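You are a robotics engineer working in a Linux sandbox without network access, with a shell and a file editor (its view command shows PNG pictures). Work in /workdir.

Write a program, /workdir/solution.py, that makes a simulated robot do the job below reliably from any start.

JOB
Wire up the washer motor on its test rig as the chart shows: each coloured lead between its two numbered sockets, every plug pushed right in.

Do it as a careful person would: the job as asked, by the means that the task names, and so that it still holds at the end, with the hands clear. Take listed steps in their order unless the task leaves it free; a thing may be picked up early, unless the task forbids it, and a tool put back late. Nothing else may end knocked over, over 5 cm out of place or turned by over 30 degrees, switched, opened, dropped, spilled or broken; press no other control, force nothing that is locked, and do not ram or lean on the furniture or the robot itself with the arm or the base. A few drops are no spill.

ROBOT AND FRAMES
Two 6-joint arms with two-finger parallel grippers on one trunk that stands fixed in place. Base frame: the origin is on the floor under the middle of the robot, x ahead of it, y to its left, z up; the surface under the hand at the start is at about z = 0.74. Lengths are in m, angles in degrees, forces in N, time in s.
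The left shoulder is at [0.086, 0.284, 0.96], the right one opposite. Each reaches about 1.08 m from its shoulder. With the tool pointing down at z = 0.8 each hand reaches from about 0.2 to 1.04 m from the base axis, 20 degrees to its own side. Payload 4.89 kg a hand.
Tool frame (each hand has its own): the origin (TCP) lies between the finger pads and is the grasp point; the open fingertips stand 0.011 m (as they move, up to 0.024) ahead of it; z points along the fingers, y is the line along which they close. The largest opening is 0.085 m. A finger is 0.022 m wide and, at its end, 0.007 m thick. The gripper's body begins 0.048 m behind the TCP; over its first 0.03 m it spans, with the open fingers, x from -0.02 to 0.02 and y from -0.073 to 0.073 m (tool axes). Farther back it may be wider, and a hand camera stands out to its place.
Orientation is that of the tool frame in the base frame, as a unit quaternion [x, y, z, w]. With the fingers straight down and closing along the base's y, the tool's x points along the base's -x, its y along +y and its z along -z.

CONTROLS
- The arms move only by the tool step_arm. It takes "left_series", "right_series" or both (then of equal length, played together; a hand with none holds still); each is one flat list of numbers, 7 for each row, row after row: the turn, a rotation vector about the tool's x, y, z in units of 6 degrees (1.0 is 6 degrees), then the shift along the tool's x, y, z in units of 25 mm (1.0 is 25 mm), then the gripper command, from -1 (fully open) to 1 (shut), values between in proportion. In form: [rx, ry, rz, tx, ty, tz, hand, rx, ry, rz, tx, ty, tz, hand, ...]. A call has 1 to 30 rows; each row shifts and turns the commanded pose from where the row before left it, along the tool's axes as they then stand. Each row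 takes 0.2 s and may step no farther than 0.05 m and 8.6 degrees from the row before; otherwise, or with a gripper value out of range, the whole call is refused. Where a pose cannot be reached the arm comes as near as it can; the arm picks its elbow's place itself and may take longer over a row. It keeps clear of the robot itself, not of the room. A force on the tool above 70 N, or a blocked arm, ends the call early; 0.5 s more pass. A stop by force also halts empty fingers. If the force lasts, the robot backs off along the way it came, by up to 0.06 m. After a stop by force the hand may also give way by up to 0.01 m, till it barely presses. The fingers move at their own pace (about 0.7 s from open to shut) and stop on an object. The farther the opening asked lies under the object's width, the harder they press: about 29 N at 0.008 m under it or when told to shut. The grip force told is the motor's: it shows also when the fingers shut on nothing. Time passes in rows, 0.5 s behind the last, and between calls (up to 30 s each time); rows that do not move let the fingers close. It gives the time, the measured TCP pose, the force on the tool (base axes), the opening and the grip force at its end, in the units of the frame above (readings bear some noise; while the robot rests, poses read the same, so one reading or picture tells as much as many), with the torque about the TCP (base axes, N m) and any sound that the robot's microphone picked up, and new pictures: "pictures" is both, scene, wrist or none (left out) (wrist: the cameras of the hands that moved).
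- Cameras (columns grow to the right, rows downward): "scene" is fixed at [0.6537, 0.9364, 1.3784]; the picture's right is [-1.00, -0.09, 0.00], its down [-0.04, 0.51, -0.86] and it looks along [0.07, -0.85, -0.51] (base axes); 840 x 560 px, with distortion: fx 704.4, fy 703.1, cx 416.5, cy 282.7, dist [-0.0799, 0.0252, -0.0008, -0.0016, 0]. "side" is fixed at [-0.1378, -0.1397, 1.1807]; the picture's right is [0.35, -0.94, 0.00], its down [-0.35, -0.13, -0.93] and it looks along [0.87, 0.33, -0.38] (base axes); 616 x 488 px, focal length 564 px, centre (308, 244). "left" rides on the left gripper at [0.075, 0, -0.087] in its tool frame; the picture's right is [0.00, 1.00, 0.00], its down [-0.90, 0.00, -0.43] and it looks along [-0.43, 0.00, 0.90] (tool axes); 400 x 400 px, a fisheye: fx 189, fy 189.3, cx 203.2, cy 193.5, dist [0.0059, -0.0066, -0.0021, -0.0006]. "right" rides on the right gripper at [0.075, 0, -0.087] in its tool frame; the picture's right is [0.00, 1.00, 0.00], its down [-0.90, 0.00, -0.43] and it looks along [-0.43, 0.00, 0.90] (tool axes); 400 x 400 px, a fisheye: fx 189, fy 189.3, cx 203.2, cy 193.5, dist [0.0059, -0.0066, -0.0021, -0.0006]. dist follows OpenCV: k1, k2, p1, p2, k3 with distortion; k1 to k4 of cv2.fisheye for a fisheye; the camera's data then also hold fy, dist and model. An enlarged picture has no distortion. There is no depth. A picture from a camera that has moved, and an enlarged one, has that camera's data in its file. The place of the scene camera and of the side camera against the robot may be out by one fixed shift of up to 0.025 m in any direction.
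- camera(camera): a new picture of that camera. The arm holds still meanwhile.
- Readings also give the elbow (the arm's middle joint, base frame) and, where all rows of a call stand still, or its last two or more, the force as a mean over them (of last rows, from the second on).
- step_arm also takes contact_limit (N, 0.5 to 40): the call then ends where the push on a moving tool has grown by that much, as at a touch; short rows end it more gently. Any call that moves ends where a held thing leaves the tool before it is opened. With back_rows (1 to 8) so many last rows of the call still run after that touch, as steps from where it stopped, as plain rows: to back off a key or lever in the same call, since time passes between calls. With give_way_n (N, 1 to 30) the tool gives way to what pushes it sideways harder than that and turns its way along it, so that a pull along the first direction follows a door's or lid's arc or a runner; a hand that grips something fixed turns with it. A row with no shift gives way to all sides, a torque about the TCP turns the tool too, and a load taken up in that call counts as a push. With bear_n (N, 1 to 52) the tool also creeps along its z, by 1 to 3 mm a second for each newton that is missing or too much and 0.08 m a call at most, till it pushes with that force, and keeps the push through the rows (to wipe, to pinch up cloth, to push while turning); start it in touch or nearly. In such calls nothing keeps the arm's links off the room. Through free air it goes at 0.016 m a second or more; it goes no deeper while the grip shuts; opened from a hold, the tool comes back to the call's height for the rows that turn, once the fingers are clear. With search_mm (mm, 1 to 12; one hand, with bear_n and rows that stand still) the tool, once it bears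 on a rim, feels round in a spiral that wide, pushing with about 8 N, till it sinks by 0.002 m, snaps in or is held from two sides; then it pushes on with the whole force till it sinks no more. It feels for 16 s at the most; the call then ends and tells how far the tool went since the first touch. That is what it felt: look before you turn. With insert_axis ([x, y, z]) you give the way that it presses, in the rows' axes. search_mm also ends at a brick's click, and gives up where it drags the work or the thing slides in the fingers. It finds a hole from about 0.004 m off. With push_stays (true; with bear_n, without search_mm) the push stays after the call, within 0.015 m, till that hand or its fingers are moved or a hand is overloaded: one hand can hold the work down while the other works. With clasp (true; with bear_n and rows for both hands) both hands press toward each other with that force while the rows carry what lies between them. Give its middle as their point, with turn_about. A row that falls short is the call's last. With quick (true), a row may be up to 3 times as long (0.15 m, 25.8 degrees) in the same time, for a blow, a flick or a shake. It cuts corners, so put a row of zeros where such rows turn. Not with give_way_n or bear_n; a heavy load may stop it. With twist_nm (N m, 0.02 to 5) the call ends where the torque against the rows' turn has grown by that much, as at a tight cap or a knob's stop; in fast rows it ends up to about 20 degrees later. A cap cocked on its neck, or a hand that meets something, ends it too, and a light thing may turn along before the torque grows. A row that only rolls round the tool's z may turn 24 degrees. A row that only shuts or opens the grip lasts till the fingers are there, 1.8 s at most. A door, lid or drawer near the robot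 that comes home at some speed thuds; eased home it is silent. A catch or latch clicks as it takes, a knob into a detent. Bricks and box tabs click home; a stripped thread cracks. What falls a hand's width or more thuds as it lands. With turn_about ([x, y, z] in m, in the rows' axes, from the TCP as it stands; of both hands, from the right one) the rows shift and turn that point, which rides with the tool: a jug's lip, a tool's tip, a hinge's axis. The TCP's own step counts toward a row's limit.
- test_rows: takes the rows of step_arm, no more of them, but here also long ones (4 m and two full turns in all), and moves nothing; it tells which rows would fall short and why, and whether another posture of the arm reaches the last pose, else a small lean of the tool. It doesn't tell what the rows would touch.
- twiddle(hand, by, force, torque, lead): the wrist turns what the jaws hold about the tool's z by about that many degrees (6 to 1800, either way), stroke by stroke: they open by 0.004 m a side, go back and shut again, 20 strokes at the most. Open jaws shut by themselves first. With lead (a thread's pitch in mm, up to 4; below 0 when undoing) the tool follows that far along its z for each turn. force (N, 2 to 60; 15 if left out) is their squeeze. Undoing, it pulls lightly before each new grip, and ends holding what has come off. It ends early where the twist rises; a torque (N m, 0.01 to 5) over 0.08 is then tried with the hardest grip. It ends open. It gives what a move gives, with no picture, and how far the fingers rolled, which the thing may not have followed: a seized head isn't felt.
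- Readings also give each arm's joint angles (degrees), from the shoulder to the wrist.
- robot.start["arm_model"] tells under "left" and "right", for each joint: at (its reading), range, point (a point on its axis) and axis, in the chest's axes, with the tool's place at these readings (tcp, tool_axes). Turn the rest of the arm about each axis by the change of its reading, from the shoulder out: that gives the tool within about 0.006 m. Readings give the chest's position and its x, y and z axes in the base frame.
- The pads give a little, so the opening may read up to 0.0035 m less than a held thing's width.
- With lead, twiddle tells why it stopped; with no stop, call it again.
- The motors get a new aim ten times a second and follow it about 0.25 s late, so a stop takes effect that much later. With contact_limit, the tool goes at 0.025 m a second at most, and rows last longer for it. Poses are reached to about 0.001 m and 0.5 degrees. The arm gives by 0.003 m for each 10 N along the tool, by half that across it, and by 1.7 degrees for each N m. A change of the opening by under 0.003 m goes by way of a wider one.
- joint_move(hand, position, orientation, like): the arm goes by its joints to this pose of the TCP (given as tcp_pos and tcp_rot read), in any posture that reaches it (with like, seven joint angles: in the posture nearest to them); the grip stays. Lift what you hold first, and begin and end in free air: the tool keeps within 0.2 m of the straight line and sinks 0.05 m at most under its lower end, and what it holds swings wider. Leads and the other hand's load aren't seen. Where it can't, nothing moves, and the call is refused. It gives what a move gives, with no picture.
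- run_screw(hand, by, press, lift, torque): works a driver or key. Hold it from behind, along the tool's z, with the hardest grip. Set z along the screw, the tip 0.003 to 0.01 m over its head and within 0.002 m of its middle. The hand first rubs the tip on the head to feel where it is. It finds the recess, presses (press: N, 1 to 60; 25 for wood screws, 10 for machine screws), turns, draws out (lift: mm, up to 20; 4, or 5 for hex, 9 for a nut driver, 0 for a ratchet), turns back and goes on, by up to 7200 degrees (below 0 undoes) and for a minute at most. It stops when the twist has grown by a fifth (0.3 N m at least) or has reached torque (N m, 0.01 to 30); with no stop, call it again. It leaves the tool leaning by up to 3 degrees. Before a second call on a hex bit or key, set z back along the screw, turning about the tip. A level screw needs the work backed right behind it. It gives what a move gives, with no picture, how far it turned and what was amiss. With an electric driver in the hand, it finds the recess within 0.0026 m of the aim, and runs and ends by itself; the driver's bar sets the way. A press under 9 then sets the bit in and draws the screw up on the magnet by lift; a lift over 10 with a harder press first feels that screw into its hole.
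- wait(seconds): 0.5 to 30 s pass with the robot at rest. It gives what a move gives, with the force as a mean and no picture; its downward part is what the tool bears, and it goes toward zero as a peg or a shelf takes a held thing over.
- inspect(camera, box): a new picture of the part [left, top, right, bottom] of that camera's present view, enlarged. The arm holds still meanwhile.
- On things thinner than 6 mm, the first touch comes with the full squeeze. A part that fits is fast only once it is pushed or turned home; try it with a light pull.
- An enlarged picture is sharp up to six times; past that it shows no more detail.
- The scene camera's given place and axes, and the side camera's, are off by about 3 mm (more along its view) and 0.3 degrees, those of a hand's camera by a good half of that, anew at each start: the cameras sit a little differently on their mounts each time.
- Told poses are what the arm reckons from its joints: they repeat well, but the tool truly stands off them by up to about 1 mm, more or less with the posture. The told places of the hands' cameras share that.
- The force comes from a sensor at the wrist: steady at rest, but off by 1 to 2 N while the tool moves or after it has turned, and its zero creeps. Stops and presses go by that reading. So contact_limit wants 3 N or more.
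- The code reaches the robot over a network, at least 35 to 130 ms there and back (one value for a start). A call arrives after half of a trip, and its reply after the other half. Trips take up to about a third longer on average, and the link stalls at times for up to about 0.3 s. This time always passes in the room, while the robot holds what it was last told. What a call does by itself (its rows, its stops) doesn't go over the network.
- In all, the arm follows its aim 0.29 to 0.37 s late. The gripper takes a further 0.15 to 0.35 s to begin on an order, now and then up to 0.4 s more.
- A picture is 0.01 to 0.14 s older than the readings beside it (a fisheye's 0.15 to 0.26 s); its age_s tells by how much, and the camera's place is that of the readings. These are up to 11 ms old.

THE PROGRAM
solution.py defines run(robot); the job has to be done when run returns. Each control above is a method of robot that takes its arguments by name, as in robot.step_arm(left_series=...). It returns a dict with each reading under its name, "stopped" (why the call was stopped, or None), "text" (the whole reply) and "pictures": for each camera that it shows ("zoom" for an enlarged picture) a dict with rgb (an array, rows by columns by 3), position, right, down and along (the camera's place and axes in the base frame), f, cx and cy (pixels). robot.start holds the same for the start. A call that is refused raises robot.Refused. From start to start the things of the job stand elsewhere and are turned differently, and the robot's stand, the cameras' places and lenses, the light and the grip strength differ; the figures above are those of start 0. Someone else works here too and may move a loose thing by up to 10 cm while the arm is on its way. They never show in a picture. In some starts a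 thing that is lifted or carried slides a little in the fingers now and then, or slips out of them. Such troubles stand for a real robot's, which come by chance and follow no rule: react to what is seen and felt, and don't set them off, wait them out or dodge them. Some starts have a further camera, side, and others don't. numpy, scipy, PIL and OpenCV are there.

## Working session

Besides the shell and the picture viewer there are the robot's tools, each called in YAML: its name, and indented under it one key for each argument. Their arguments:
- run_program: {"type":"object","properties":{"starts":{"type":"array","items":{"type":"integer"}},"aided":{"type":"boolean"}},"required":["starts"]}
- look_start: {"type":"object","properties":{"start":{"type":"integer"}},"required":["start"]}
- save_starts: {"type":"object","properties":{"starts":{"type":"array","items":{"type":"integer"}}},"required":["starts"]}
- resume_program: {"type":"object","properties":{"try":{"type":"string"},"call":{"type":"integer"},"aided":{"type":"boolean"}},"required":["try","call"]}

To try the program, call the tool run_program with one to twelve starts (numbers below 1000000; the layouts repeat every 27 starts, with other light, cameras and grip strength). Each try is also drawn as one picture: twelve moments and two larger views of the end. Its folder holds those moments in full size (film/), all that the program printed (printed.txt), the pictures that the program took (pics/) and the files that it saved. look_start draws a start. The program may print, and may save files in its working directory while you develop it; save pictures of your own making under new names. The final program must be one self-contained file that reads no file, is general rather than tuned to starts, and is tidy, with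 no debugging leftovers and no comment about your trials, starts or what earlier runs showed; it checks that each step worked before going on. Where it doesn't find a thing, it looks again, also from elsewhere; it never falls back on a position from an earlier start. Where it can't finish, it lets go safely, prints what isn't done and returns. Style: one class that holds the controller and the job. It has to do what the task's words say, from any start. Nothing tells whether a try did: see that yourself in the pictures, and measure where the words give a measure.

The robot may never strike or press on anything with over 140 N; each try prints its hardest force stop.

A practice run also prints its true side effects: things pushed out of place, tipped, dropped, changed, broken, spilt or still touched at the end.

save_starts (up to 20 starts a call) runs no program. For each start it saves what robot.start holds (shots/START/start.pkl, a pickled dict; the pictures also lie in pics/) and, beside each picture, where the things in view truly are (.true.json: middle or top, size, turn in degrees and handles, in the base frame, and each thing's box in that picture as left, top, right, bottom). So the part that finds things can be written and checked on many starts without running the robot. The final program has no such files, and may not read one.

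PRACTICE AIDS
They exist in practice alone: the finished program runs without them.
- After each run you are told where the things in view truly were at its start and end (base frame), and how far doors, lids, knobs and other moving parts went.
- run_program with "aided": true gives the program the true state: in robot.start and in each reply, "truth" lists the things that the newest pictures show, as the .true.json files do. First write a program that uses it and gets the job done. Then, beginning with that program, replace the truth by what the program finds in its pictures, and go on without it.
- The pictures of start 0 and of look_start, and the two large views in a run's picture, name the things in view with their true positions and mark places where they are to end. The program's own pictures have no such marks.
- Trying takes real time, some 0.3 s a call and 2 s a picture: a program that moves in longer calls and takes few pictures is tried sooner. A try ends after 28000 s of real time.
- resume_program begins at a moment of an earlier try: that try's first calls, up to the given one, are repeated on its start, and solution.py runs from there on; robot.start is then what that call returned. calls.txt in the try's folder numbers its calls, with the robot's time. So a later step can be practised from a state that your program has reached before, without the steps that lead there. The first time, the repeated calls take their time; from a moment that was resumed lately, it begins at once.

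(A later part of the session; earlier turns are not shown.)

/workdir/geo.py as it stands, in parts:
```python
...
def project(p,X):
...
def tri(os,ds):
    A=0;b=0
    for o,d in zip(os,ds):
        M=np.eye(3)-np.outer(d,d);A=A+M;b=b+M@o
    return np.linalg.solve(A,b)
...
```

View /workdir/v/side.png

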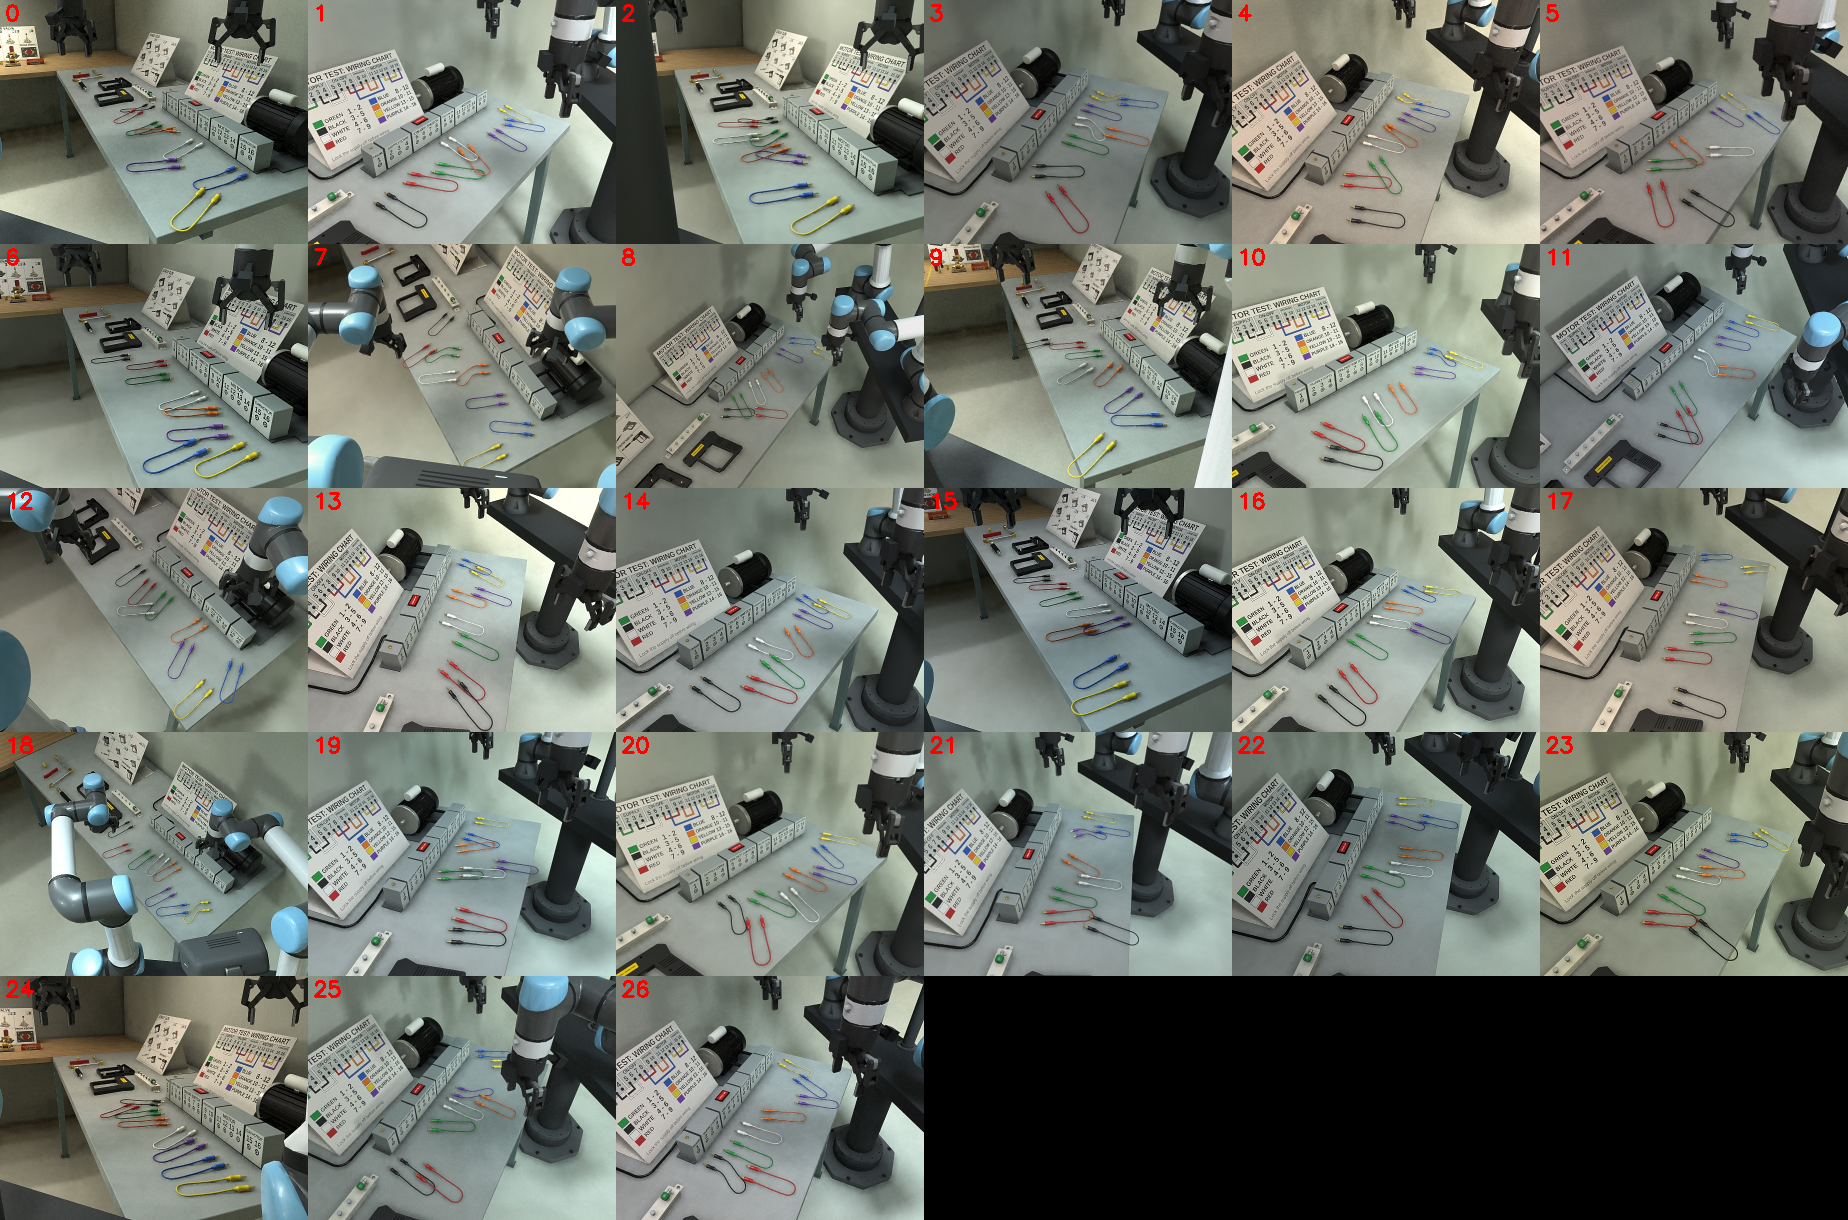

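```bash
cd /workdir; cat > base.py <<'E'
import numpy as np, cv2, pickle, time
from scipy.spatial.transform import Rotation as Rot
np.set_printoptions(precision=4,suppress=True,linewidth=200)
Z=np.array([0,0,1.])
def hd(yaw): return np.array([np.cos(np.radians(yaw)),np.sin(np.radians(yaw)),0])
def ori(yaw,tilt):
    d=hd(yaw);c,s=np.cos(np.radians(tilt)),np.sin(np.radians(tilt))
    z=-Z*c+d*s;x=-d*c-Z*s
    return np.array([x,np.cross(z,x),z]).T
class B:
    def __init__(s,robot):
        s.r=robot;s.st=dict(robot.start);s.g={h:1-2*min(s.st[h+'_width'],.085)/.085 for h in('left','right')};s.log=[]
    def pose(s,h): return np.array(s.st[h+'_tcp_pos']),Rot.from_quat(s.st[h+'_tcp_rot']).as_matrix()
    def up(s,r,tag=''):
        s.st.update(r)
        for c,p in r.get('pictures',{}).items():
            s.log.append(dict(tag=tag,cam=c,pic=p,st={k:v for k,v in s.st.items() if k not in('pictures','arm_model')}))
        return r
    def rows(s,h,p1,R1,v=0.04,w=8):
        p0,R0=s.pose(h)
        rv=Rot.from_matrix(R0.T@R1).as_rotvec()
        n=int(max(1,np.ceil(np.linalg.norm(p1-p0)/v),np.ceil(np.degrees(np.linalg.norm(rv))/w)))
        rows=[];R=R0
        for i in range(n):
            rows.append([*(np.degrees(rv)/n/6),*(R.T@(p1-p0)/n/.025),s.g[h]]);R=R@Rot.from_rotvec(rv/n).as_matrix()
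        return rows
    def move(s,h,p1,R1=None,v=0.04,w=8,width=None,**kw):
        if width is not None: s.g[h]=float(np.clip(1-2*width/.085,-1,1))
        if R1 is None: R1=s.pose(h)[1]
        p1=np.array(p1,float);rows=s.rows(h,p1,R1,v,w)
        for i in range(0,len(rows),30):
            r=s.up(s.r.step_arm(**{h+'_series':[float(x) for row in rows[i:i+30] for x in row]},**kw))
            if r['stopped']: break
        p,R=s.pose(h)
        print(f"t{r['time']} move {h} to {p1} err {(p-p1)*1000} rot {np.degrees(Rot.from_matrix(R1.T@R).as_rotvec()).round(2)} F {r[h+'_wrist_force']} w {r[h+'_width']} gf {r[h+'_grasp_force']} stop {r['stopped']}")
        return r
    def grip(s,h,width,n=1):
        s.g[h]=float(np.clip(1-2*width/.085,-1,1))
        r=s.up(s.r.step_arm(**{h+'_series':[0,0,0,0,0,0,s.g[h]]*n}))
        print(f"t{r['time']} grip {width} w {r[h+'_width']} gf {r[h+'_grasp_force']} F {r[h+'_wrist_force']} {r['stopped']}")
        return r
    def cam(s,c,tag=''): return s.up(s.r.camera(camera=c),tag)['pictures'][c]
    def zoom(s,c,box,tag=''): return s.up(s.r.inspect(camera=c,box=[int(b) for b in box]),tag+':'+c)['pictures']['zoom']
    def save(s): pickle.dump(s.log,open('log.pkl','wb'))
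E
cat base.py > solution.py; cat >> solution.py <<'E'
def run(robot):
    b=B(robot)
    t=time.time()
    d=hd(-45);s1=np.array([1.0,.22,.775]);s16=np.array([.5955,-.183,.775])
    b.move('right',[.45,-.35,1.0],ori(0,0))
    for k,f in enumerate((0.05,.35,.65,.95)):
        s=s1+(s16-s1)*f
        b.move('left',s-d*.06+Z*.06,ori(-45,25))
        r=b.move('left',s-d*.04+Z*.02,ori(-45,25))
        print(r['text'])
        b.cam('left',f's{k}')
        p=b.zoom('left',[120,170,280,330],f's{k}');print({k:(v.shape if k=='rgb' else v) for k,v in p.items()}); print(b.st['text'])
        print(time.time()-t)
        if k==1:
            p=b.zoom('left',[170,220,236,286],f'z{k}');print({k:(v.shape if k=='rgb' else v) for k,v in p.items()})
            p=b.zoom('left',[50,50,350,350],f'w{k}');print({k:(v.shape if k=='rgb' else v) for k,v in p.items()})
            p=b.zoom('left',[100,220,300,300],f'r{k}');print({k:(v.shape if k=='rgb' else v) for k,v in p.items()})
            p=b.zoom('scene',[200,280,400,400],f'sc{k}');print({k:(v.shape if k=='rgb' else v) for k,v in p.items()})
        b.move('left',s-d*.06+Z*.10,ori(-45,0))
        b.zoom('left',[80,60,320,300],f'top{k}')
    b.save()
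E
```

```text
(no output)
```

run_program:
  starts: [0]
  aided: true

```text
start 0: the program ran to its end; ended at 24 s after 29 calls; force stops 0; side effects: none; picture: runs/003_start0/film.png
truly, at the start (base frame, m): green lead middle [0.726, 0.241, 0.744]; green plug middle [0.817, 0.213, 0.746], turned -116.0 degrees; green plug middle [0.789, 0.185, 0.746], turned -114.0 degrees; black lead middle [0.929, 0.36, 0.743]; black plug middle [0.999, 0.329, 0.746], turned -106.0 degrees; black plug middle [0.987, 0.288, 0.746], turned -106.0 degrees; white lead middle [0.617, 0.06, 0.743]; white plug middle [0.706, 0.042, 0.746], turned -115.0 degrees; white plug middle [0.688, 0.004, 0.746], turned -115.0 degrees; red lead middle [0.82, 0.349, 0.743]; red plug middle [0.91, 0.351, 0.746], turned -103.0 degrees; red plug middle [0.901, 0.31, 0.746], turned -102.0 degrees; blue lead middle [0.495, -0.072, 0.743]; blue plug middle [0.574, -0.112, 0.746], turned -126.0 degrees; blue plug middle [0.549, -0.146, 0.746], turned -126.0 degrees; orange lead middle [0.735, 0.204, 0.745]
truly, at the end (base frame, m): green lead middle [0.726, 0.241, 0.744]; green plug middle [0.817, 0.213, 0.746], turned -116.0 degrees; green plug middle [0.789, 0.185, 0.746], turned -114.0 degrees; black lead middle [0.929, 0.36, 0.743]; black plug middle [0.999, 0.329, 0.746], turned -106.0 degrees; black plug middle [0.987, 0.288, 0.746], turned -106.0 degrees; white lead middle [0.617, 0.06, 0.743]; white plug middle [0.706, 0.042, 0.746], turned -115.0 degrees; white plug middle [0.688, 0.004, 0.746], turned -115.0 degrees; red lead middle [0.82, 0.349, 0.743]; red plug middle [0.91, 0.351, 0.746], turned -103.0 degrees; red plug middle [0.901, 0.31, 0.746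], turned -102.0 degrees; blue lead middle [0.495, -0.072, 0.743]; blue plug middle [0.574, -0.112, 0.746], turned -126.0 degrees; blue plug middle [0.549, -0.146, 0.746], turned -126.0 degrees; orange lead middle [0.735, 0.204, 0.745]
, 45.5, 0.0, 90.5, 158.7, 79.6, -22.5]
left_elbow: [0.3411, 0.3068, 1.2579]
right_tcp_pos: [0.4504, -0.3501, 1.0]
right_tcp_rot: [0.0, 1.0, 0.0, 0.0]
right_wrist_force: [-0.1, -0.6, 0.7]
right_torque: [0.09, 0.0, 0.0]
right_width: 0.0851
right_grasp_force: 0.0
right_joint angles: [-9.6, -13.0, 0.0, 122.7, 109.7, 90.0, -9.6]
right_elbow: [-0.033, -0.3969, 1.374]
left joints allow a turn about the tool's z of: [150.0, -190.0]
chest position: [-0.0001, 0.0, 0.96]
chest axes: [[1.0, 0.0, 0.0], [0.0, 1.0, 0.0], [0.0, 0.0, 1.0]]
{'position': array([0.6334, 0.0606, 0.8425]), 'right': array([ 0.7099,  0.7043, -0.0045]), 'down': array([ 0.4512, -0.4498,  0.7708]), 'along': array([ 0.5408, -0.5492, -0.6371]), 'f': 356.8, 'cx': 209.2, 'cy': 52.1, 'age_s': 0.214, 'rgb': (400, 400, 3)}
1.89 times; it has an f, cx and cy of its own
15.00785779953003
t18.9 move left to [0.6946 0.0005 0.875 ] err [-0.1486 -0.1764 -0.5   ] rot [-0.13 -0.32  0.03] F [0.4, 1.2, -1.4] w 0.0851 gf 0.1 stop None
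t20.7 move left to [ 0.5733 -0.1204  0.835 ] err [-0.3986  0.5236  1.    ] rot [ 0.02  0.36 -0.12] F [0.2, 2.6, -0.6] w 0.0851 gf 0.1 stop None
t21.9 move left to [ 0.5874 -0.1346  0.795 ] err [ 0.5593 -0.0343  0.5   ] rot [ 0.05 -0.28  0.07] F [-0.7, 1.7, -0.8] w 0.0851 gf 0.0 stop None
time: 21.9
left_tcp_pos: [0.588, -0.1346, 0.7955]
left_tcp_rot: [0.374, 0.901, -0.084, 0.202]
left_wrist_force: [-0.7, 1.7, -0.8]
left_torque: [-0.24, -0.12, -0.03]
left_width: 0.0851
left_grasp_force: 0.0
left_joint angles: [34.9, 44.3, 0.0, 93.9, 163.1, 85.7, -9.1]
left_elbow: [0.299, 0.244, 1.2641]
right_tcp_pos: [0.4504, -0.35, 1.0]
right_tcp_rot: [0.0, 1.0, 0.0, 0.0]
right_wrist_force: [-0.1, 0.2, -0.2]
right_torque: [-0.02, -0.02, 0.0]
right_width: 0.0851
right_grasp_force: 0.2
right_joint angles: [-9.6, -13.0, 0.0, 122.7, 109.7, 90.0, -9.6]
right_elbow: [-0.033, -0.3969, 1.374]
left joints allow a turn about the tool's z of: [160.0, -180.0]
chest position: [-0.0001, 0.0, 0.96]
chest axes: [[1.0, 0.0, 0.0], [0.0, 1.0, 0.0], [0.0, 0.0, 1.0]]
{'position': array([ 0.5124, -0.0598,  0.8418]), 'right': array([0.7069, 0.7073, 0.0006]), 'down': array([ 0.4464, -0.4467,  0.7753]), 'along': array([ 0.5487, -0.5478, -0.6316]), 'f': 356.8, 'cx': 209.2, 'cy': 52.1, 'age_s': 0.218, 'rgb': (400, 400, 3)}
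1.89 times; it has an f, cx and cy of its own
19.015703439712524
t23.7 move left to [ 0.5733 -0.1204  0.875 ] err [-0.1986 -0.2764 -0.8   ] rot [ 0.11 -0.04 -0.08] F [-0.1, 0.7, -1.6] w 0.0851 gf 0.0 stop None
```

```bash
cd /workdir; ls runs/003_start0 runs/003_start0/pics; cat runs/003_start0/calls.txt | head; grep -E "^t[0-9]|^\{|times|^[0-9]" runs/003_start0/printed.txt; cat > sheet.py <<'E'
import sys,pickle,cv2,numpy as np,glob,re
def sheet(ims,out,cols=4,size=400):
    T=[]
    for tag,im in ims:
        k=size/max(im.shape[:2]);im=cv2.resize(im,None,fx=k,fy=k,interpolation=cv2.INTER_AREA if k<1 else cv2.INTER_CUBIC)
        if im.ndim==2: im=np.dstack([im]*3)
        t=np.zeros((size,size,3),np.uint8);t[:im.shape[0],:im.shape[1]]=im[:size,:size,::-1]
        cv2.putText(t,str(tag),(3,14),0,.5,(0,0,0),3);cv2.putText(t,str(tag),(3,14),0,.5,(0,255,255),1);T.append(t)
    while len(T)%cols:T.append(T[0]*0)
    cv2.imwrite(out,np.vstack([np.hstack(T[i:i+cols]) for i in range(0,len(T),cols)]))
def load(n): return pickle.load(open(glob.glob(f'/workdir/runs/{int(n):03d}_*/log.pkl')[0],'rb'))
if __name__=='__main__':
    L=load(sys.argv[1]);pat=sys.argv[2] if len(sys.argv)>2 else '.'
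    sheet([(f"{i} {e['tag']}",e['pic']['rgb']) for i,e in enumerate(L) if re.search(pat,f"{i} {e['tag']}")],'v/s.png',int(sys.argv[3]) if len(sys.argv)>3 else 4,int(sys.argv[4]) if len(sys.argv)>4 else 400)
E
python3 sheet.py 3
```

```text
runs/003_start0:
calls.txt
film
film.png
log.pkl
pics
printed.txt
solution.py

runs/003_start0/pics:
000_left.json
000_left.png
000_right.json
000_right.png
000_scene.json
000_scene.png
000_side.json
000_side.png
005_left.json
005_left.png
006_zoom.json
006_zoom.png
008_zoom.json
008_zoom.png
012_left.json
012_left.png
013_zoom.json
013_zoom.png
014_zoom.json
014_zoom.png
015_zoom.json
015_zoom.png
016_zoom.json
016_zoom.png
017_zoom.json
017_zoom.png
019_zoom.json
019_zoom.png
023_left.json
023_left.png
024_zoom.json
024_zoom.png
026_zoom.json
026_zoom.png
030_left.json
030_left.png
031_zoom.json
031_zoom.png
033_zoom.json
033_zoom.png
1 2.2 s step_arm
2 5.4 s step_arm
3 6.6 s step_arm
4 6.7 s camera
5 6.8 s inspect
6 8.3 s step_arm
7 8.4 s inspect
8 10.4 s step_arm
9 11.7 s step_arm
10 11.9 s camera
t2.2 move right to [ 0.45 -0.35  1.  ] err [ 0.1 -0.3  0. ] rot [-0.23 -0.11  0.  ] F [0.0, 0.2, 0.4] w 0.0851 gf 0.1 stop None
t5.4 move left to [0.9373 0.2423 0.835 ] err [ 0.2514  0.1236 -0.2   ] rot [ 0.08  0.21 -0.13] F [0.0, 2.6, -1.0] w 0.0851 gf 0.1 stop None
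t6.6 move left to [0.9515 0.2281 0.795 ] err [ 0.2093 -0.2343  0.6   ] rot [ 0.   -0.02 -0.07] F [0.2, 2.7, -0.9] w 0.0851 gf 0.1 stop None
{'position': array([0.876 , 0.3022, 0.8426]), 'right': array([0.7055, 0.7088, 0.0017]), 'down': array([ 0.4497, -0.4493,  0.772 ]), 'along': array([ 0.548 , -0.5438, -0.6357]), 'f': 356.8, 'cx': 209.2, 'cy': 52.1, 'age_s': 0.211, 'rgb': (400, 400, 3)}
1.89 times; it has an f, cx and cy of its own
4.309567928314209
t8.3 move left to [0.9373 0.2423 0.875 ] err [-0.3486  0.1236 -0.5   ] rot [-0.28 -0.38  0.13] F [-0.4, 0.2, -1.8] w 0.0851 gf 0.0 stop None
t10.4 move left to [0.816  0.1214 0.835 ] err [-0.6986  0.7236  0.7   ] rot [-0.15  0.29 -0.19] F [-0.2, 2.0, -1.1] w 0.0851 gf 0.0 stop None
t11.7 move left to [0.8301 0.1072 0.795 ] err [ 0.5593 -0.7343 -0.9   ] rot [0.56 0.02 0.07] F [0.1, 2.8, -1.6] w 0.0851 gf 0.0 stop None
{'position': array([0.7556, 0.1816, 0.8412]), 'right': array([ 0.7102,  0.7039, -0.0059]), 'down': array([ 0.4503, -0.4478,  0.7725]), 'along': array([ 0.541 , -0.5513, -0.6351]), 'f': 356.8, 'cx': 209.2, 'cy': 52.1, 'age_s': 0.229, 'rgb': (400, 400, 3)}
1.89 times; it has an f, cx and cy of its own
8.36212968826294
{'position': array([0.7556, 0.1815, 0.8412]), 'right': array([ 0.7101,  0.704 , -0.0059]), 'down': array([ 0.4504, -0.4477,  0.7725]), 'along': array([ 0.5411, -0.5513, -0.635 ]), 'f': 1009.9, 'cx': 200.8, 'cy': -142.3, 'age_s': 0.23, 'rgb': (400, 400, 3)}
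{'position': array([0.7555, 0.1815, 0.8413]), 'right': array([ 0.7101,  0.704 , -0.0059]), 'down': array([ 0.4503, -0.4477,  0.7725]), 'along': array([ 0.5412, -0.5513, -0.635 ]), 'f': 93.2, 'cx': 199.8, 'cy': 199.8, 'age_s': 0.23, 'rgb': (400, 400, 3)}
{'position': array([0.7555, 0.1814, 0.8413]), 'right': array([ 0.7102,  0.704 , -0.0058]), 'down': array([ 0.4502, -0.4477,  0.7726]), 'along': array([ 0.5412, -0.5513, -0.6349]), 'f': 299.9, 'cx': 207.9, 'cy': 71.5, 'age_s': 0.23, 'rgb': (400, 400, 3)}
{'position': array([0.6537, 0.9364, 1.3784]), 'right': array([-0.9962, -0.0869,  0.    ]), 'down': array([-0.0447,  0.5122, -0.8577]), 'along': array([ 0.0746, -0.8544, -0.5142]), 'f': 2932.1, 'cx': 908.8, 'cy': 40.9, 'age_s': 0.123, 'rgb': (564, 840, 3)}
t14.0 move left to [0.816  0.1214 0.875 ] err [-0.6986 -0.1764  0.2   ] rot [-0.09 -0.21 -0.08] F [-0.2, 0.9, -1.5] w 0.0851 gf 0.1 stop None
t15.9 move left to [0.6946 0.0005 0.835 ] err [0.1514 0.6236 0.2   ] rot [-0.59  0.11 -0.09] F [0.8, 2.6, -1.3] w 0.0851 gf 0.0 stop None
t17.1 move left to [ 0.7088 -0.0137  0.795 ] err [-0.2907 -0.6343  0.2   ] rot [0.44 0.08 0.05] F [0.6, 2.3, -1.3] w 0.0851 gf 0.0 stop None
{'position': array([0.6334, 0.0606, 0.8425]), 'right': array([ 0.7099,  0.7043, -0.0045]), 'down': array([ 0.4512, -0.4498,  0.7708]), 'along': array([ 0.5408, -0.5492, -0.6371]), 'f': 356.8, 'cx': 209.2, 'cy': 52.1, 'age_s': 0.214, 'rgb': (400, 400, 3)}
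1.89 times; it has an f, cx and cy of its own
15.00785779953003
t18.9 move left to [0.6946 0.0005 0.875 ] err [-0.1486 -0.1764 -0.5   ] rot [-0.13 -0.32  0.03] F [0.4, 1.2, -1.4] w 0.0851 gf 0.1 stop None
t20.7 move left to [ 0.5733 -0.1204  0.835 ] err [-0.3986  0.5236  1.    ] rot [ 0.02  0.36 -0.12] F [0.2, 2.6, -0.6] w 0.0851 gf 0.1 stop None
t21.9 move left to [ 0.5874 -0.1346  0.795 ] err [ 0.5593 -0.0343  0.5   ] rot [ 0.05 -0.28  0.07] F [-0.7, 1.7, -0.8] w 0.0851 gf 0.0 stop None
{'position': array([ 0.5124, -0.0598,  0.8418]), 'right': array([0.7069, 0.7073, 0.0006]), 'down': array([ 0.4464, -0.4467,  0.7753]), 'along': array([ 0.5487, -0.5478, -0.6316]), 'f': 356.8, 'cx': 209.2, 'cy': 52.1, 'age_s': 0.218, 'rgb': (400, 400, 3)}
1.89 times; it has an f, cx and cy of its own
19.015703439712524
t23.7 move left to [ 0.5733 -0.1204  0.875 ] err [-0.1986 -0.2764 -0.8   ] rot [ 0.11 -0.04 -0.08] F [-0.1, 0.7, -1.6] w 0.0851 gf 0.0 stop None
```

View /workdir/v/s.png

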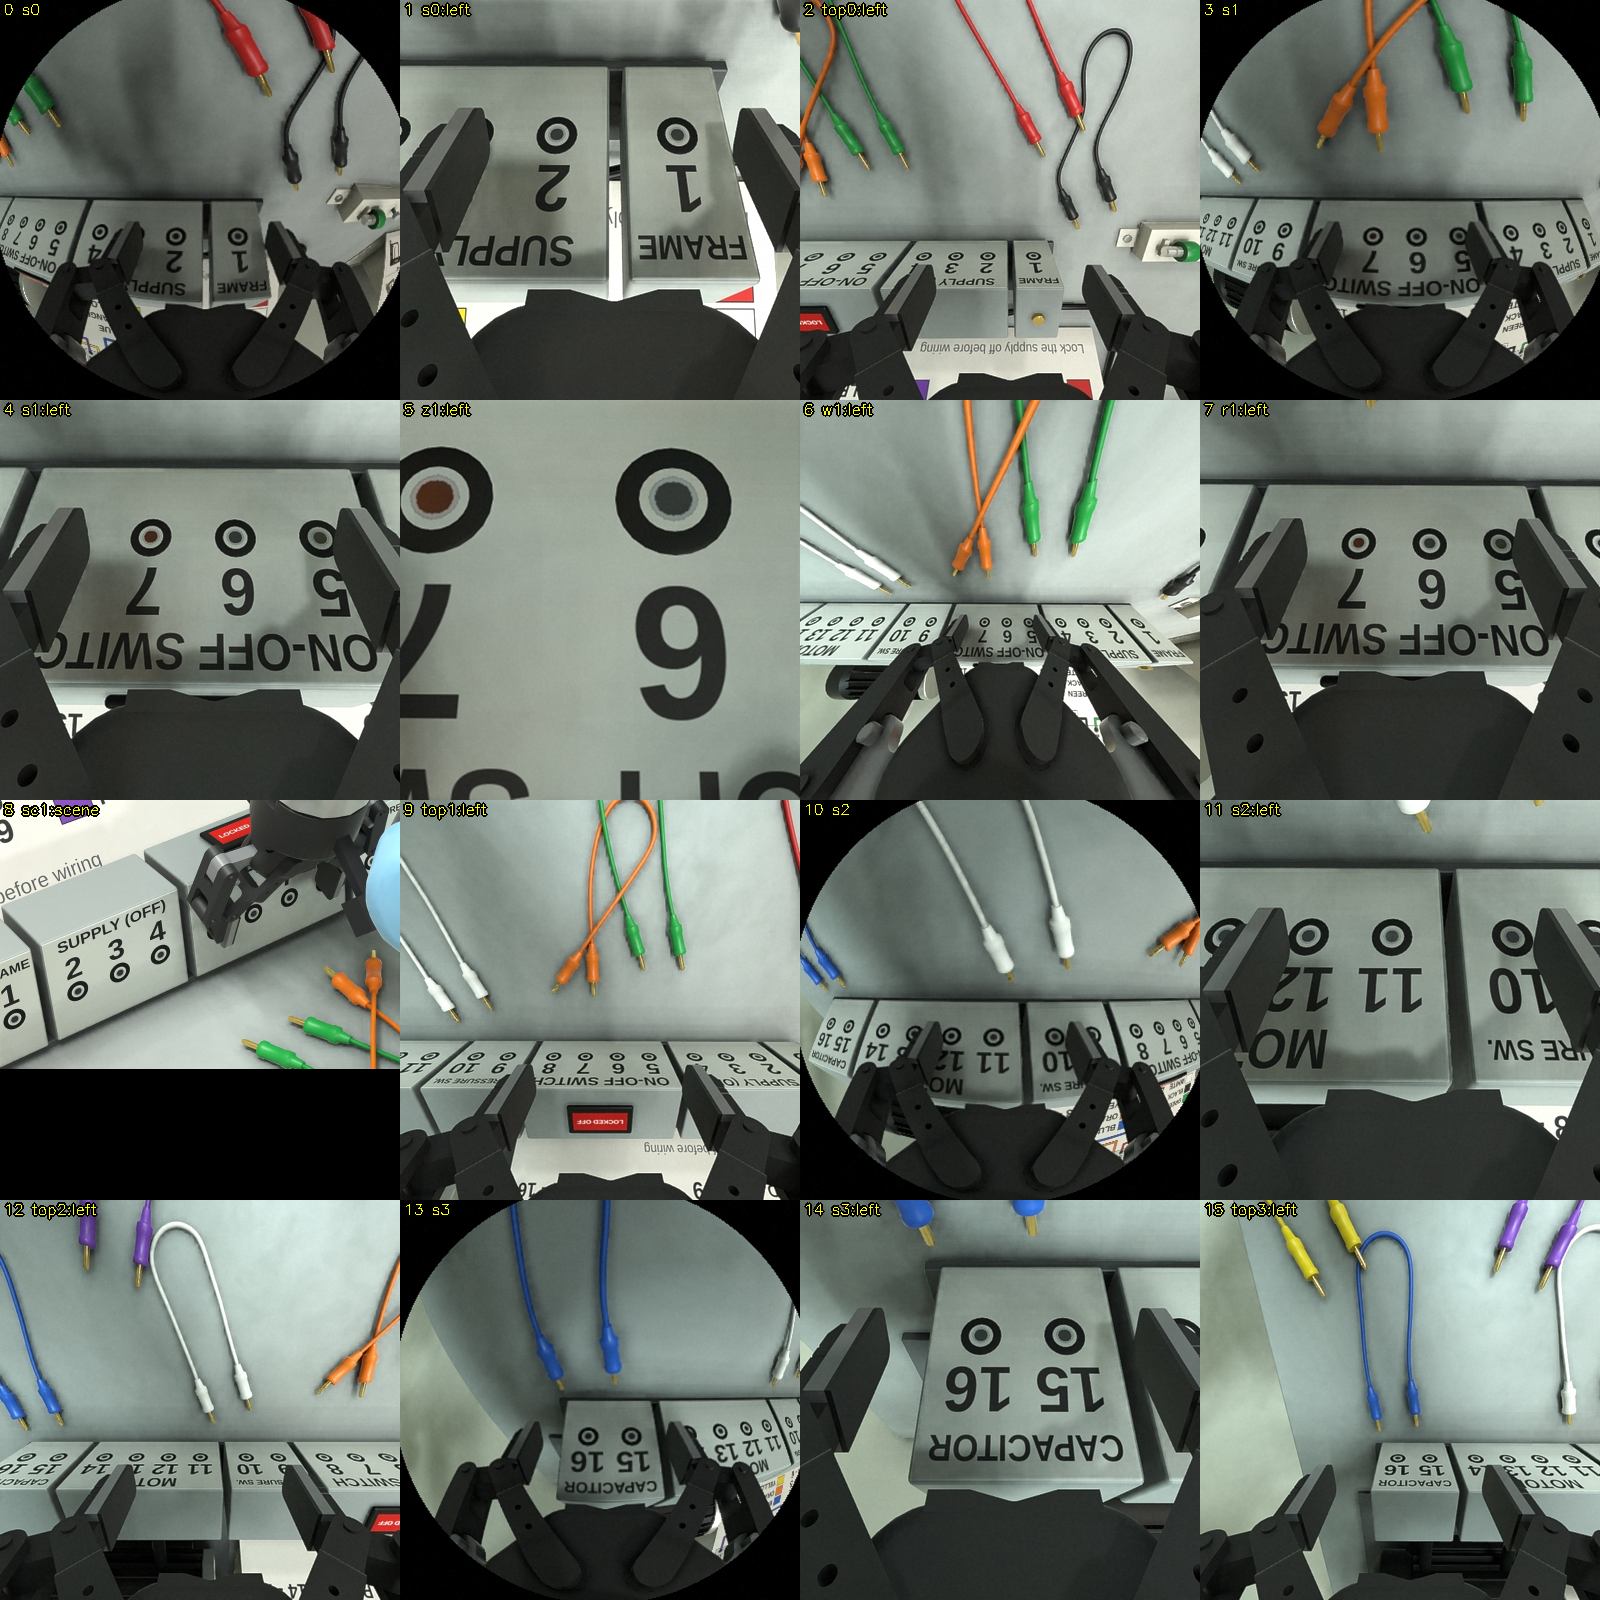

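```bash
cd /workdir; cat > t1.py <<'E'
from geo import *
from sheet import *
from scipy.optimize import least_squares
np.set_printoptions(precision=4,suppress=True,linewidth=200)
L=load(3)
o=np.array([1.0,.22,.775]);u=np.array([-.7071,-.7071,0]);Z=np.array([0,0,1.]);d=np.array([.7071,-.7071,0])
res=.0004
a=np.arange(-.04,.62,res);h=np.arange(.05,-.04,-res)
X=o+a[None,:,None]*u+h[:,None,None]*Z
out=[];obs=[]
yy,xx=np.mgrid[-26:27,-26:27]*res;r=np.hypot(xx,yy)
T=cv2.GaussianBlur((~((r>.0044)&(r<.0075))).astype(np.float32),(0,0),1)
for i,e in enumerate(L):
    p=e['pic'];uv=project(p,X).astype(np.float32)
    im=cv2.remap(p['rgb'],uv[...,0],uv[...,1],cv2.INTER_LINEAR)
    m=cv2.matchTemplate(im.mean(2).astype(np.float32),T,cv2.TM_CCOEFF_NORMED)
    pk=(m==cv2.dilate(m,np.ones((21,21))))&(m>.7)
    for y,x in zip(*np.nonzero(pk)):
        obs.append((i,a[x+26],h[y+26],m[y,x]))
    if i in(1,2,4,5,8,9,12,14): out.append(im)
cv2.imwrite('v/s.png',np.vstack(out)[:,:,::-1])
obs=np.array(obs);obs=obs[np.argsort(obs[:,1])]
g=np.cumsum(np.r_[0,np.diff(obs[:,1])>.012])
for k in range(g.max()+1):
    O=obs[(g==k)&(obs[:,0]!=8)]
    if len(O)<2: continue
    os=[L[int(q[0])]['pic']['position'] for q in O];ds=[o+q[1]*u+q[2]*Z-c for q,c in zip(O,os)];ds=[v/np.linalg.norm(v) for v in ds]
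    P=tri(os,ds);print(k+1,len(O),P,((P-o)@u).round(4),((P-o)@d).round(4),O[:,3].max().round(2))
E
python3 t1.py
```

```text
(no output)
```

View /workdir/v/s.png

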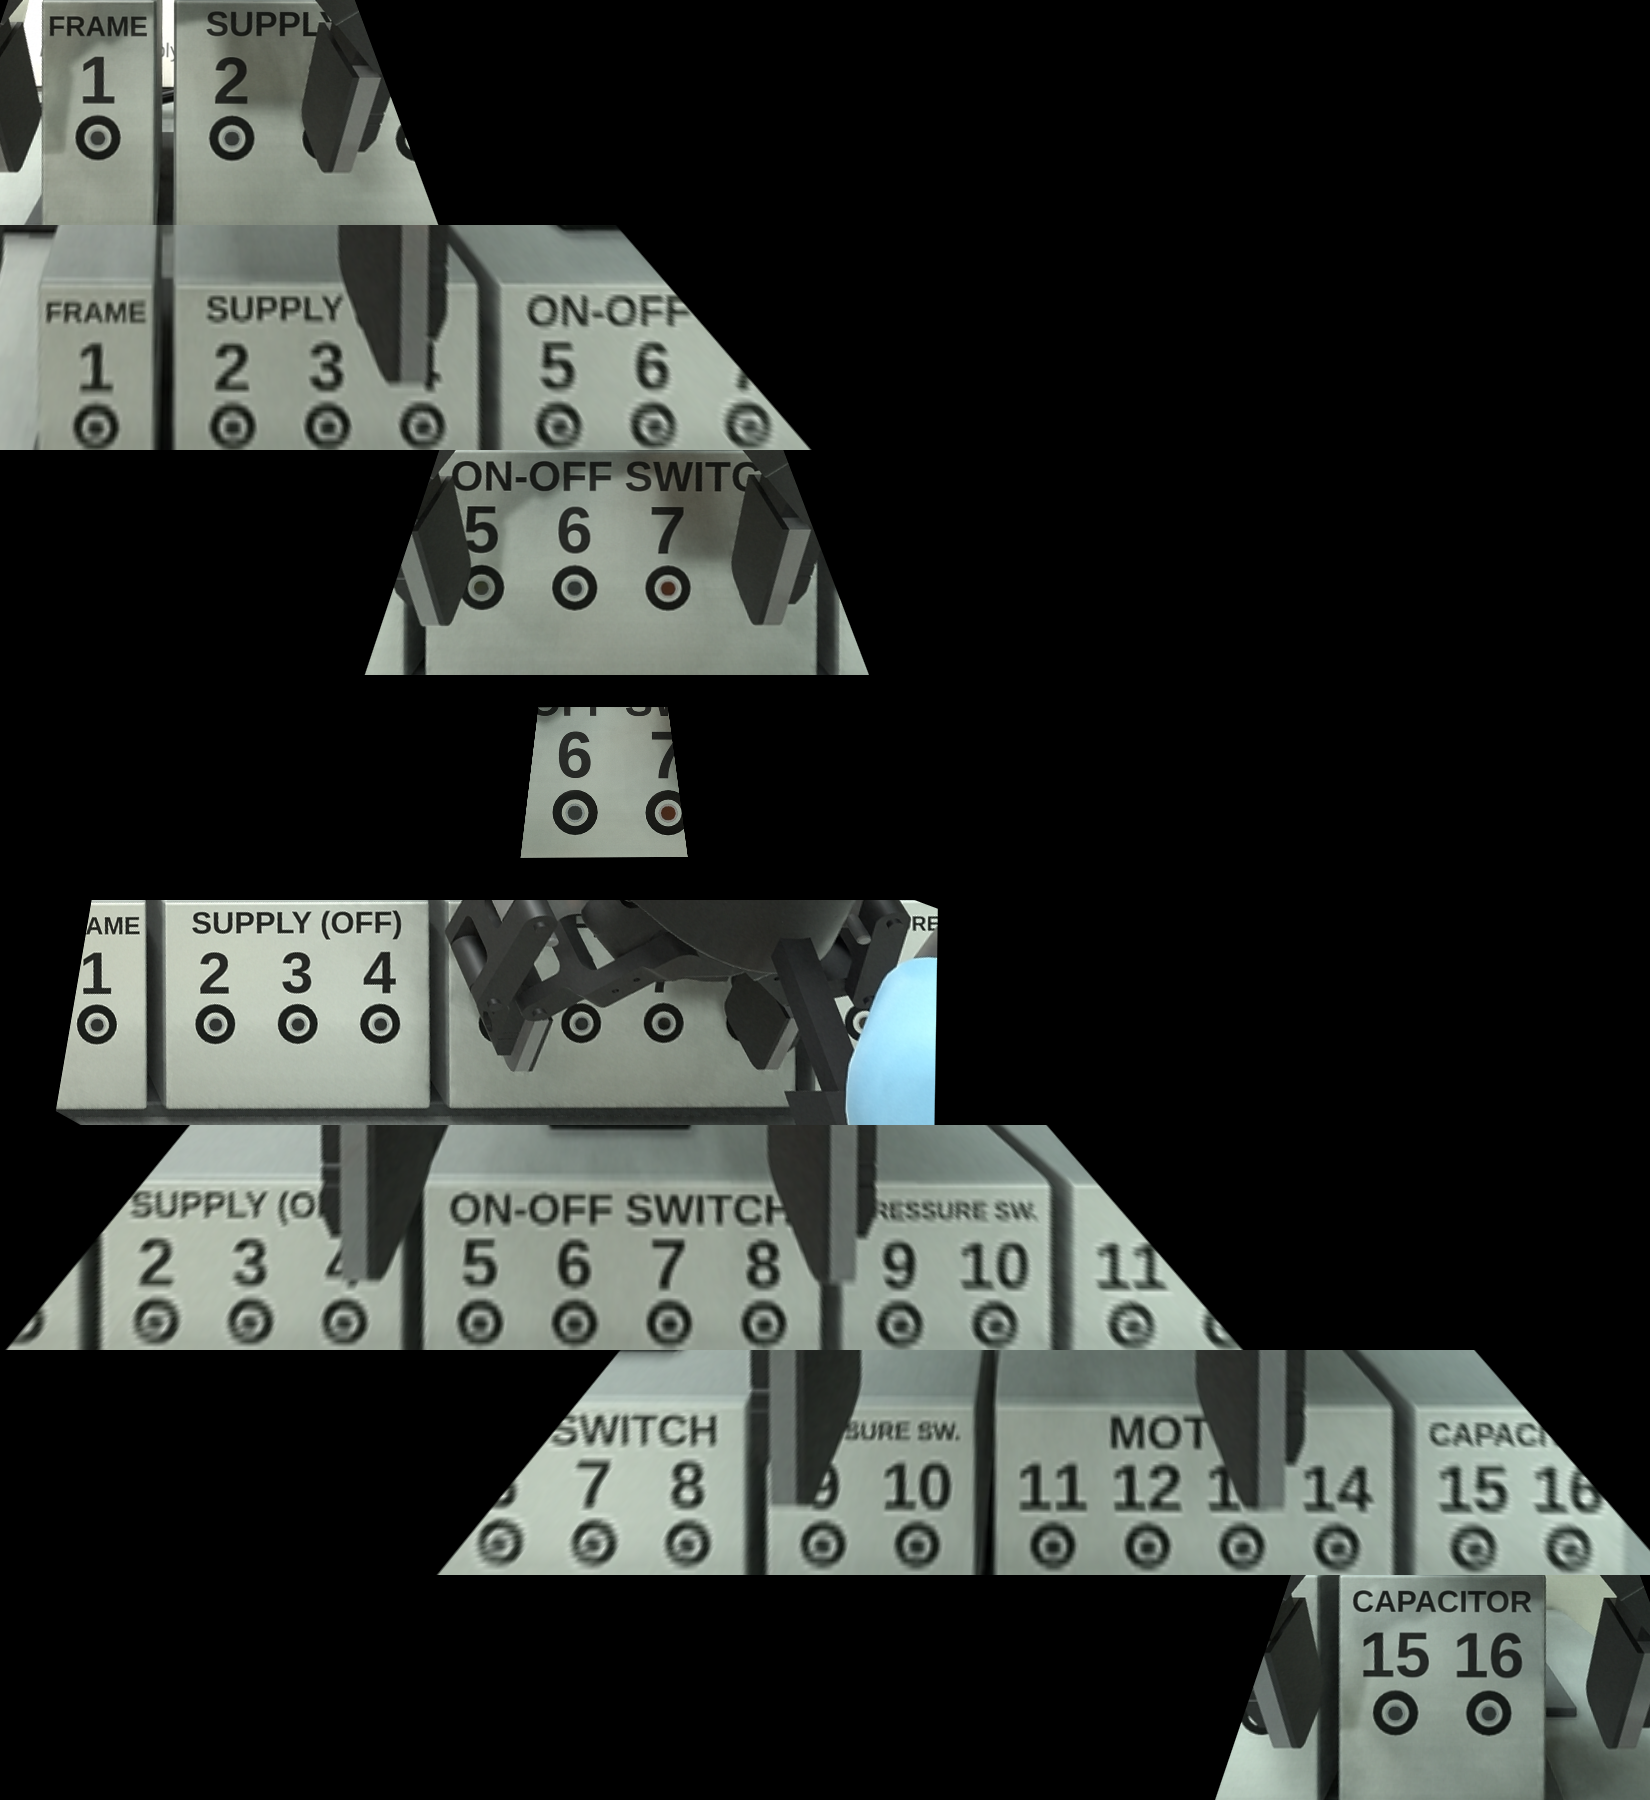

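```bash
cd /workdir; sed -i 's/^res=.0004/o=o-.018*d+.004*Z;res=.0004/; s/(r>.0044)&(r<.0075)/(r>.0047)\&(r<.0078)/' t1.py; python3 t1.py
```

```text
1 5 [0.9823 0.2324 0.7803] 0.0038 -0.0033 0.91
2 6 [0.95   0.1999 0.78  ] 0.0496 -0.0031 0.89
3 4 [0.9273 0.1773 0.7797] 0.0816 -0.0032 0.88
4 5 [0.9048 0.1547 0.7798] 0.1135 -0.0031 0.88
5 4 [0.8725 0.122  0.7796] 0.1594 -0.0029 0.87
6 9 [0.8499 0.0995 0.7799] 0.1914 -0.0029 0.9
7 8 [0.8273 0.0765 0.7797] 0.2235 -0.0027 0.89
8 4 [0.8048 0.054  0.7796] 0.2554 -0.0027 0.87
9 4 [0.7718 0.0216 0.7793] 0.3016 -0.0031 0.88
10 7 [ 0.7492 -0.0012  0.7796] 0.3337 -0.0029 0.86
11 8 [ 0.7166 -0.0337  0.7796] 0.3797 -0.003 0.92
12 7 [ 0.6941 -0.0564  0.7796] 0.4118 -0.0029 0.87
13 5 [ 0.6713 -0.0789  0.7793] 0.4437 -0.0031 0.87
14 4 [ 0.6486 -0.1015  0.7795] 0.4758 -0.0031 0.87
15 5 [ 0.616  -0.1339  0.7799] 0.5217 -0.0033 0.89
16 5 [ 0.5934 -0.1563  0.7799] 0.5535 -0.0034 0.9
```

```bash
cd /workdir
cat base.py > solution.py; cat >> solution.py <<'E'
def look(pos,target,upv=Z):
    # tool pose whose camera stands at pos and sees target on its axis
    a=np.array(target)-pos;a/=np.linalg.norm(a)
    dn=upv-a*(upv@a);dn/=np.linalg.norm(dn);r=np.cross(dn,a)
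    C=np.array([[0,1,0],[-.9018,0,-.4322],[-.4322,0,.9018]]).T
    R=np.array([r,dn,a]).T@C.T
    return pos-R@np.array([.075,0,-.087]),Rot.from_matrix(R).as_matrix()
def run(robot):
    b=B(robot)
    d=hd(-45);s4=np.array([.9048,.1547,.78])
    b.move('right',[.45,-.35,1.0],ori(0,0))
    c=np.array([.706,.042,.7455]);h=-25
    R=ori(h,15)
    p,Rl=look(c+Z*.16,c,hd(h))
    b.move('left',p+Z*.05,Rl);b.move('left',p,Rl)
    b.zoom('left',[163,153,243,233],'top')
    for i in range(4): b.move('left',p,Rl)
    for i in range(3): b.move('left',b.pose('left')[0],b.pose('left')[1])
    off=np.array([0,0,.0215])
    g=c-hd(h)*.003-R@off
    b.move('left',g+Z*.03,R,width=.028)
    b.zoom('left',[160,190,246,276],'pre')
    b.move('left',g+Z*.005,R)
    b.zoom('left',[160,190,246,276],'pre')
    for k in range(7): b.move('left',g+Z*(.004-.001*k),R); 
    b.move('left',g+Z*.0005,R)
    b.zoom('left',[160,190,246,276],'down')
    b.grip('left',0)
    b.zoom('left',[160,190,246,276],'shut')
    b.zoom('scene',[370,260,510,354],'shut')
    b.move('left',g+Z*.04,R,v=.015)
    b.zoom('left',[160,190,246,276],'up')
    b.zoom('scene',[370,240,510,334],'up')
    b.zoom('side',[310,190,470,320],'up')
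    print([t for t in b.st['truth'] if 'white' in t['name']] if isinstance(b.st['truth'],list) else b.st['truth'])
    R=ori(-45,15)
    g=s4-d*.0285-R@off
    b.move('left',g-d*.03+Z*.01,R,v=.02)
    b.move('left',g-d*.005,R,v=.01)
    b.zoom('left',[160,190,246,276],'at')
    b.cam('left','at')
    b.zoom('scene',[200,260,500,460],'at')
    b.save()
E
```

```text
(no output)
```

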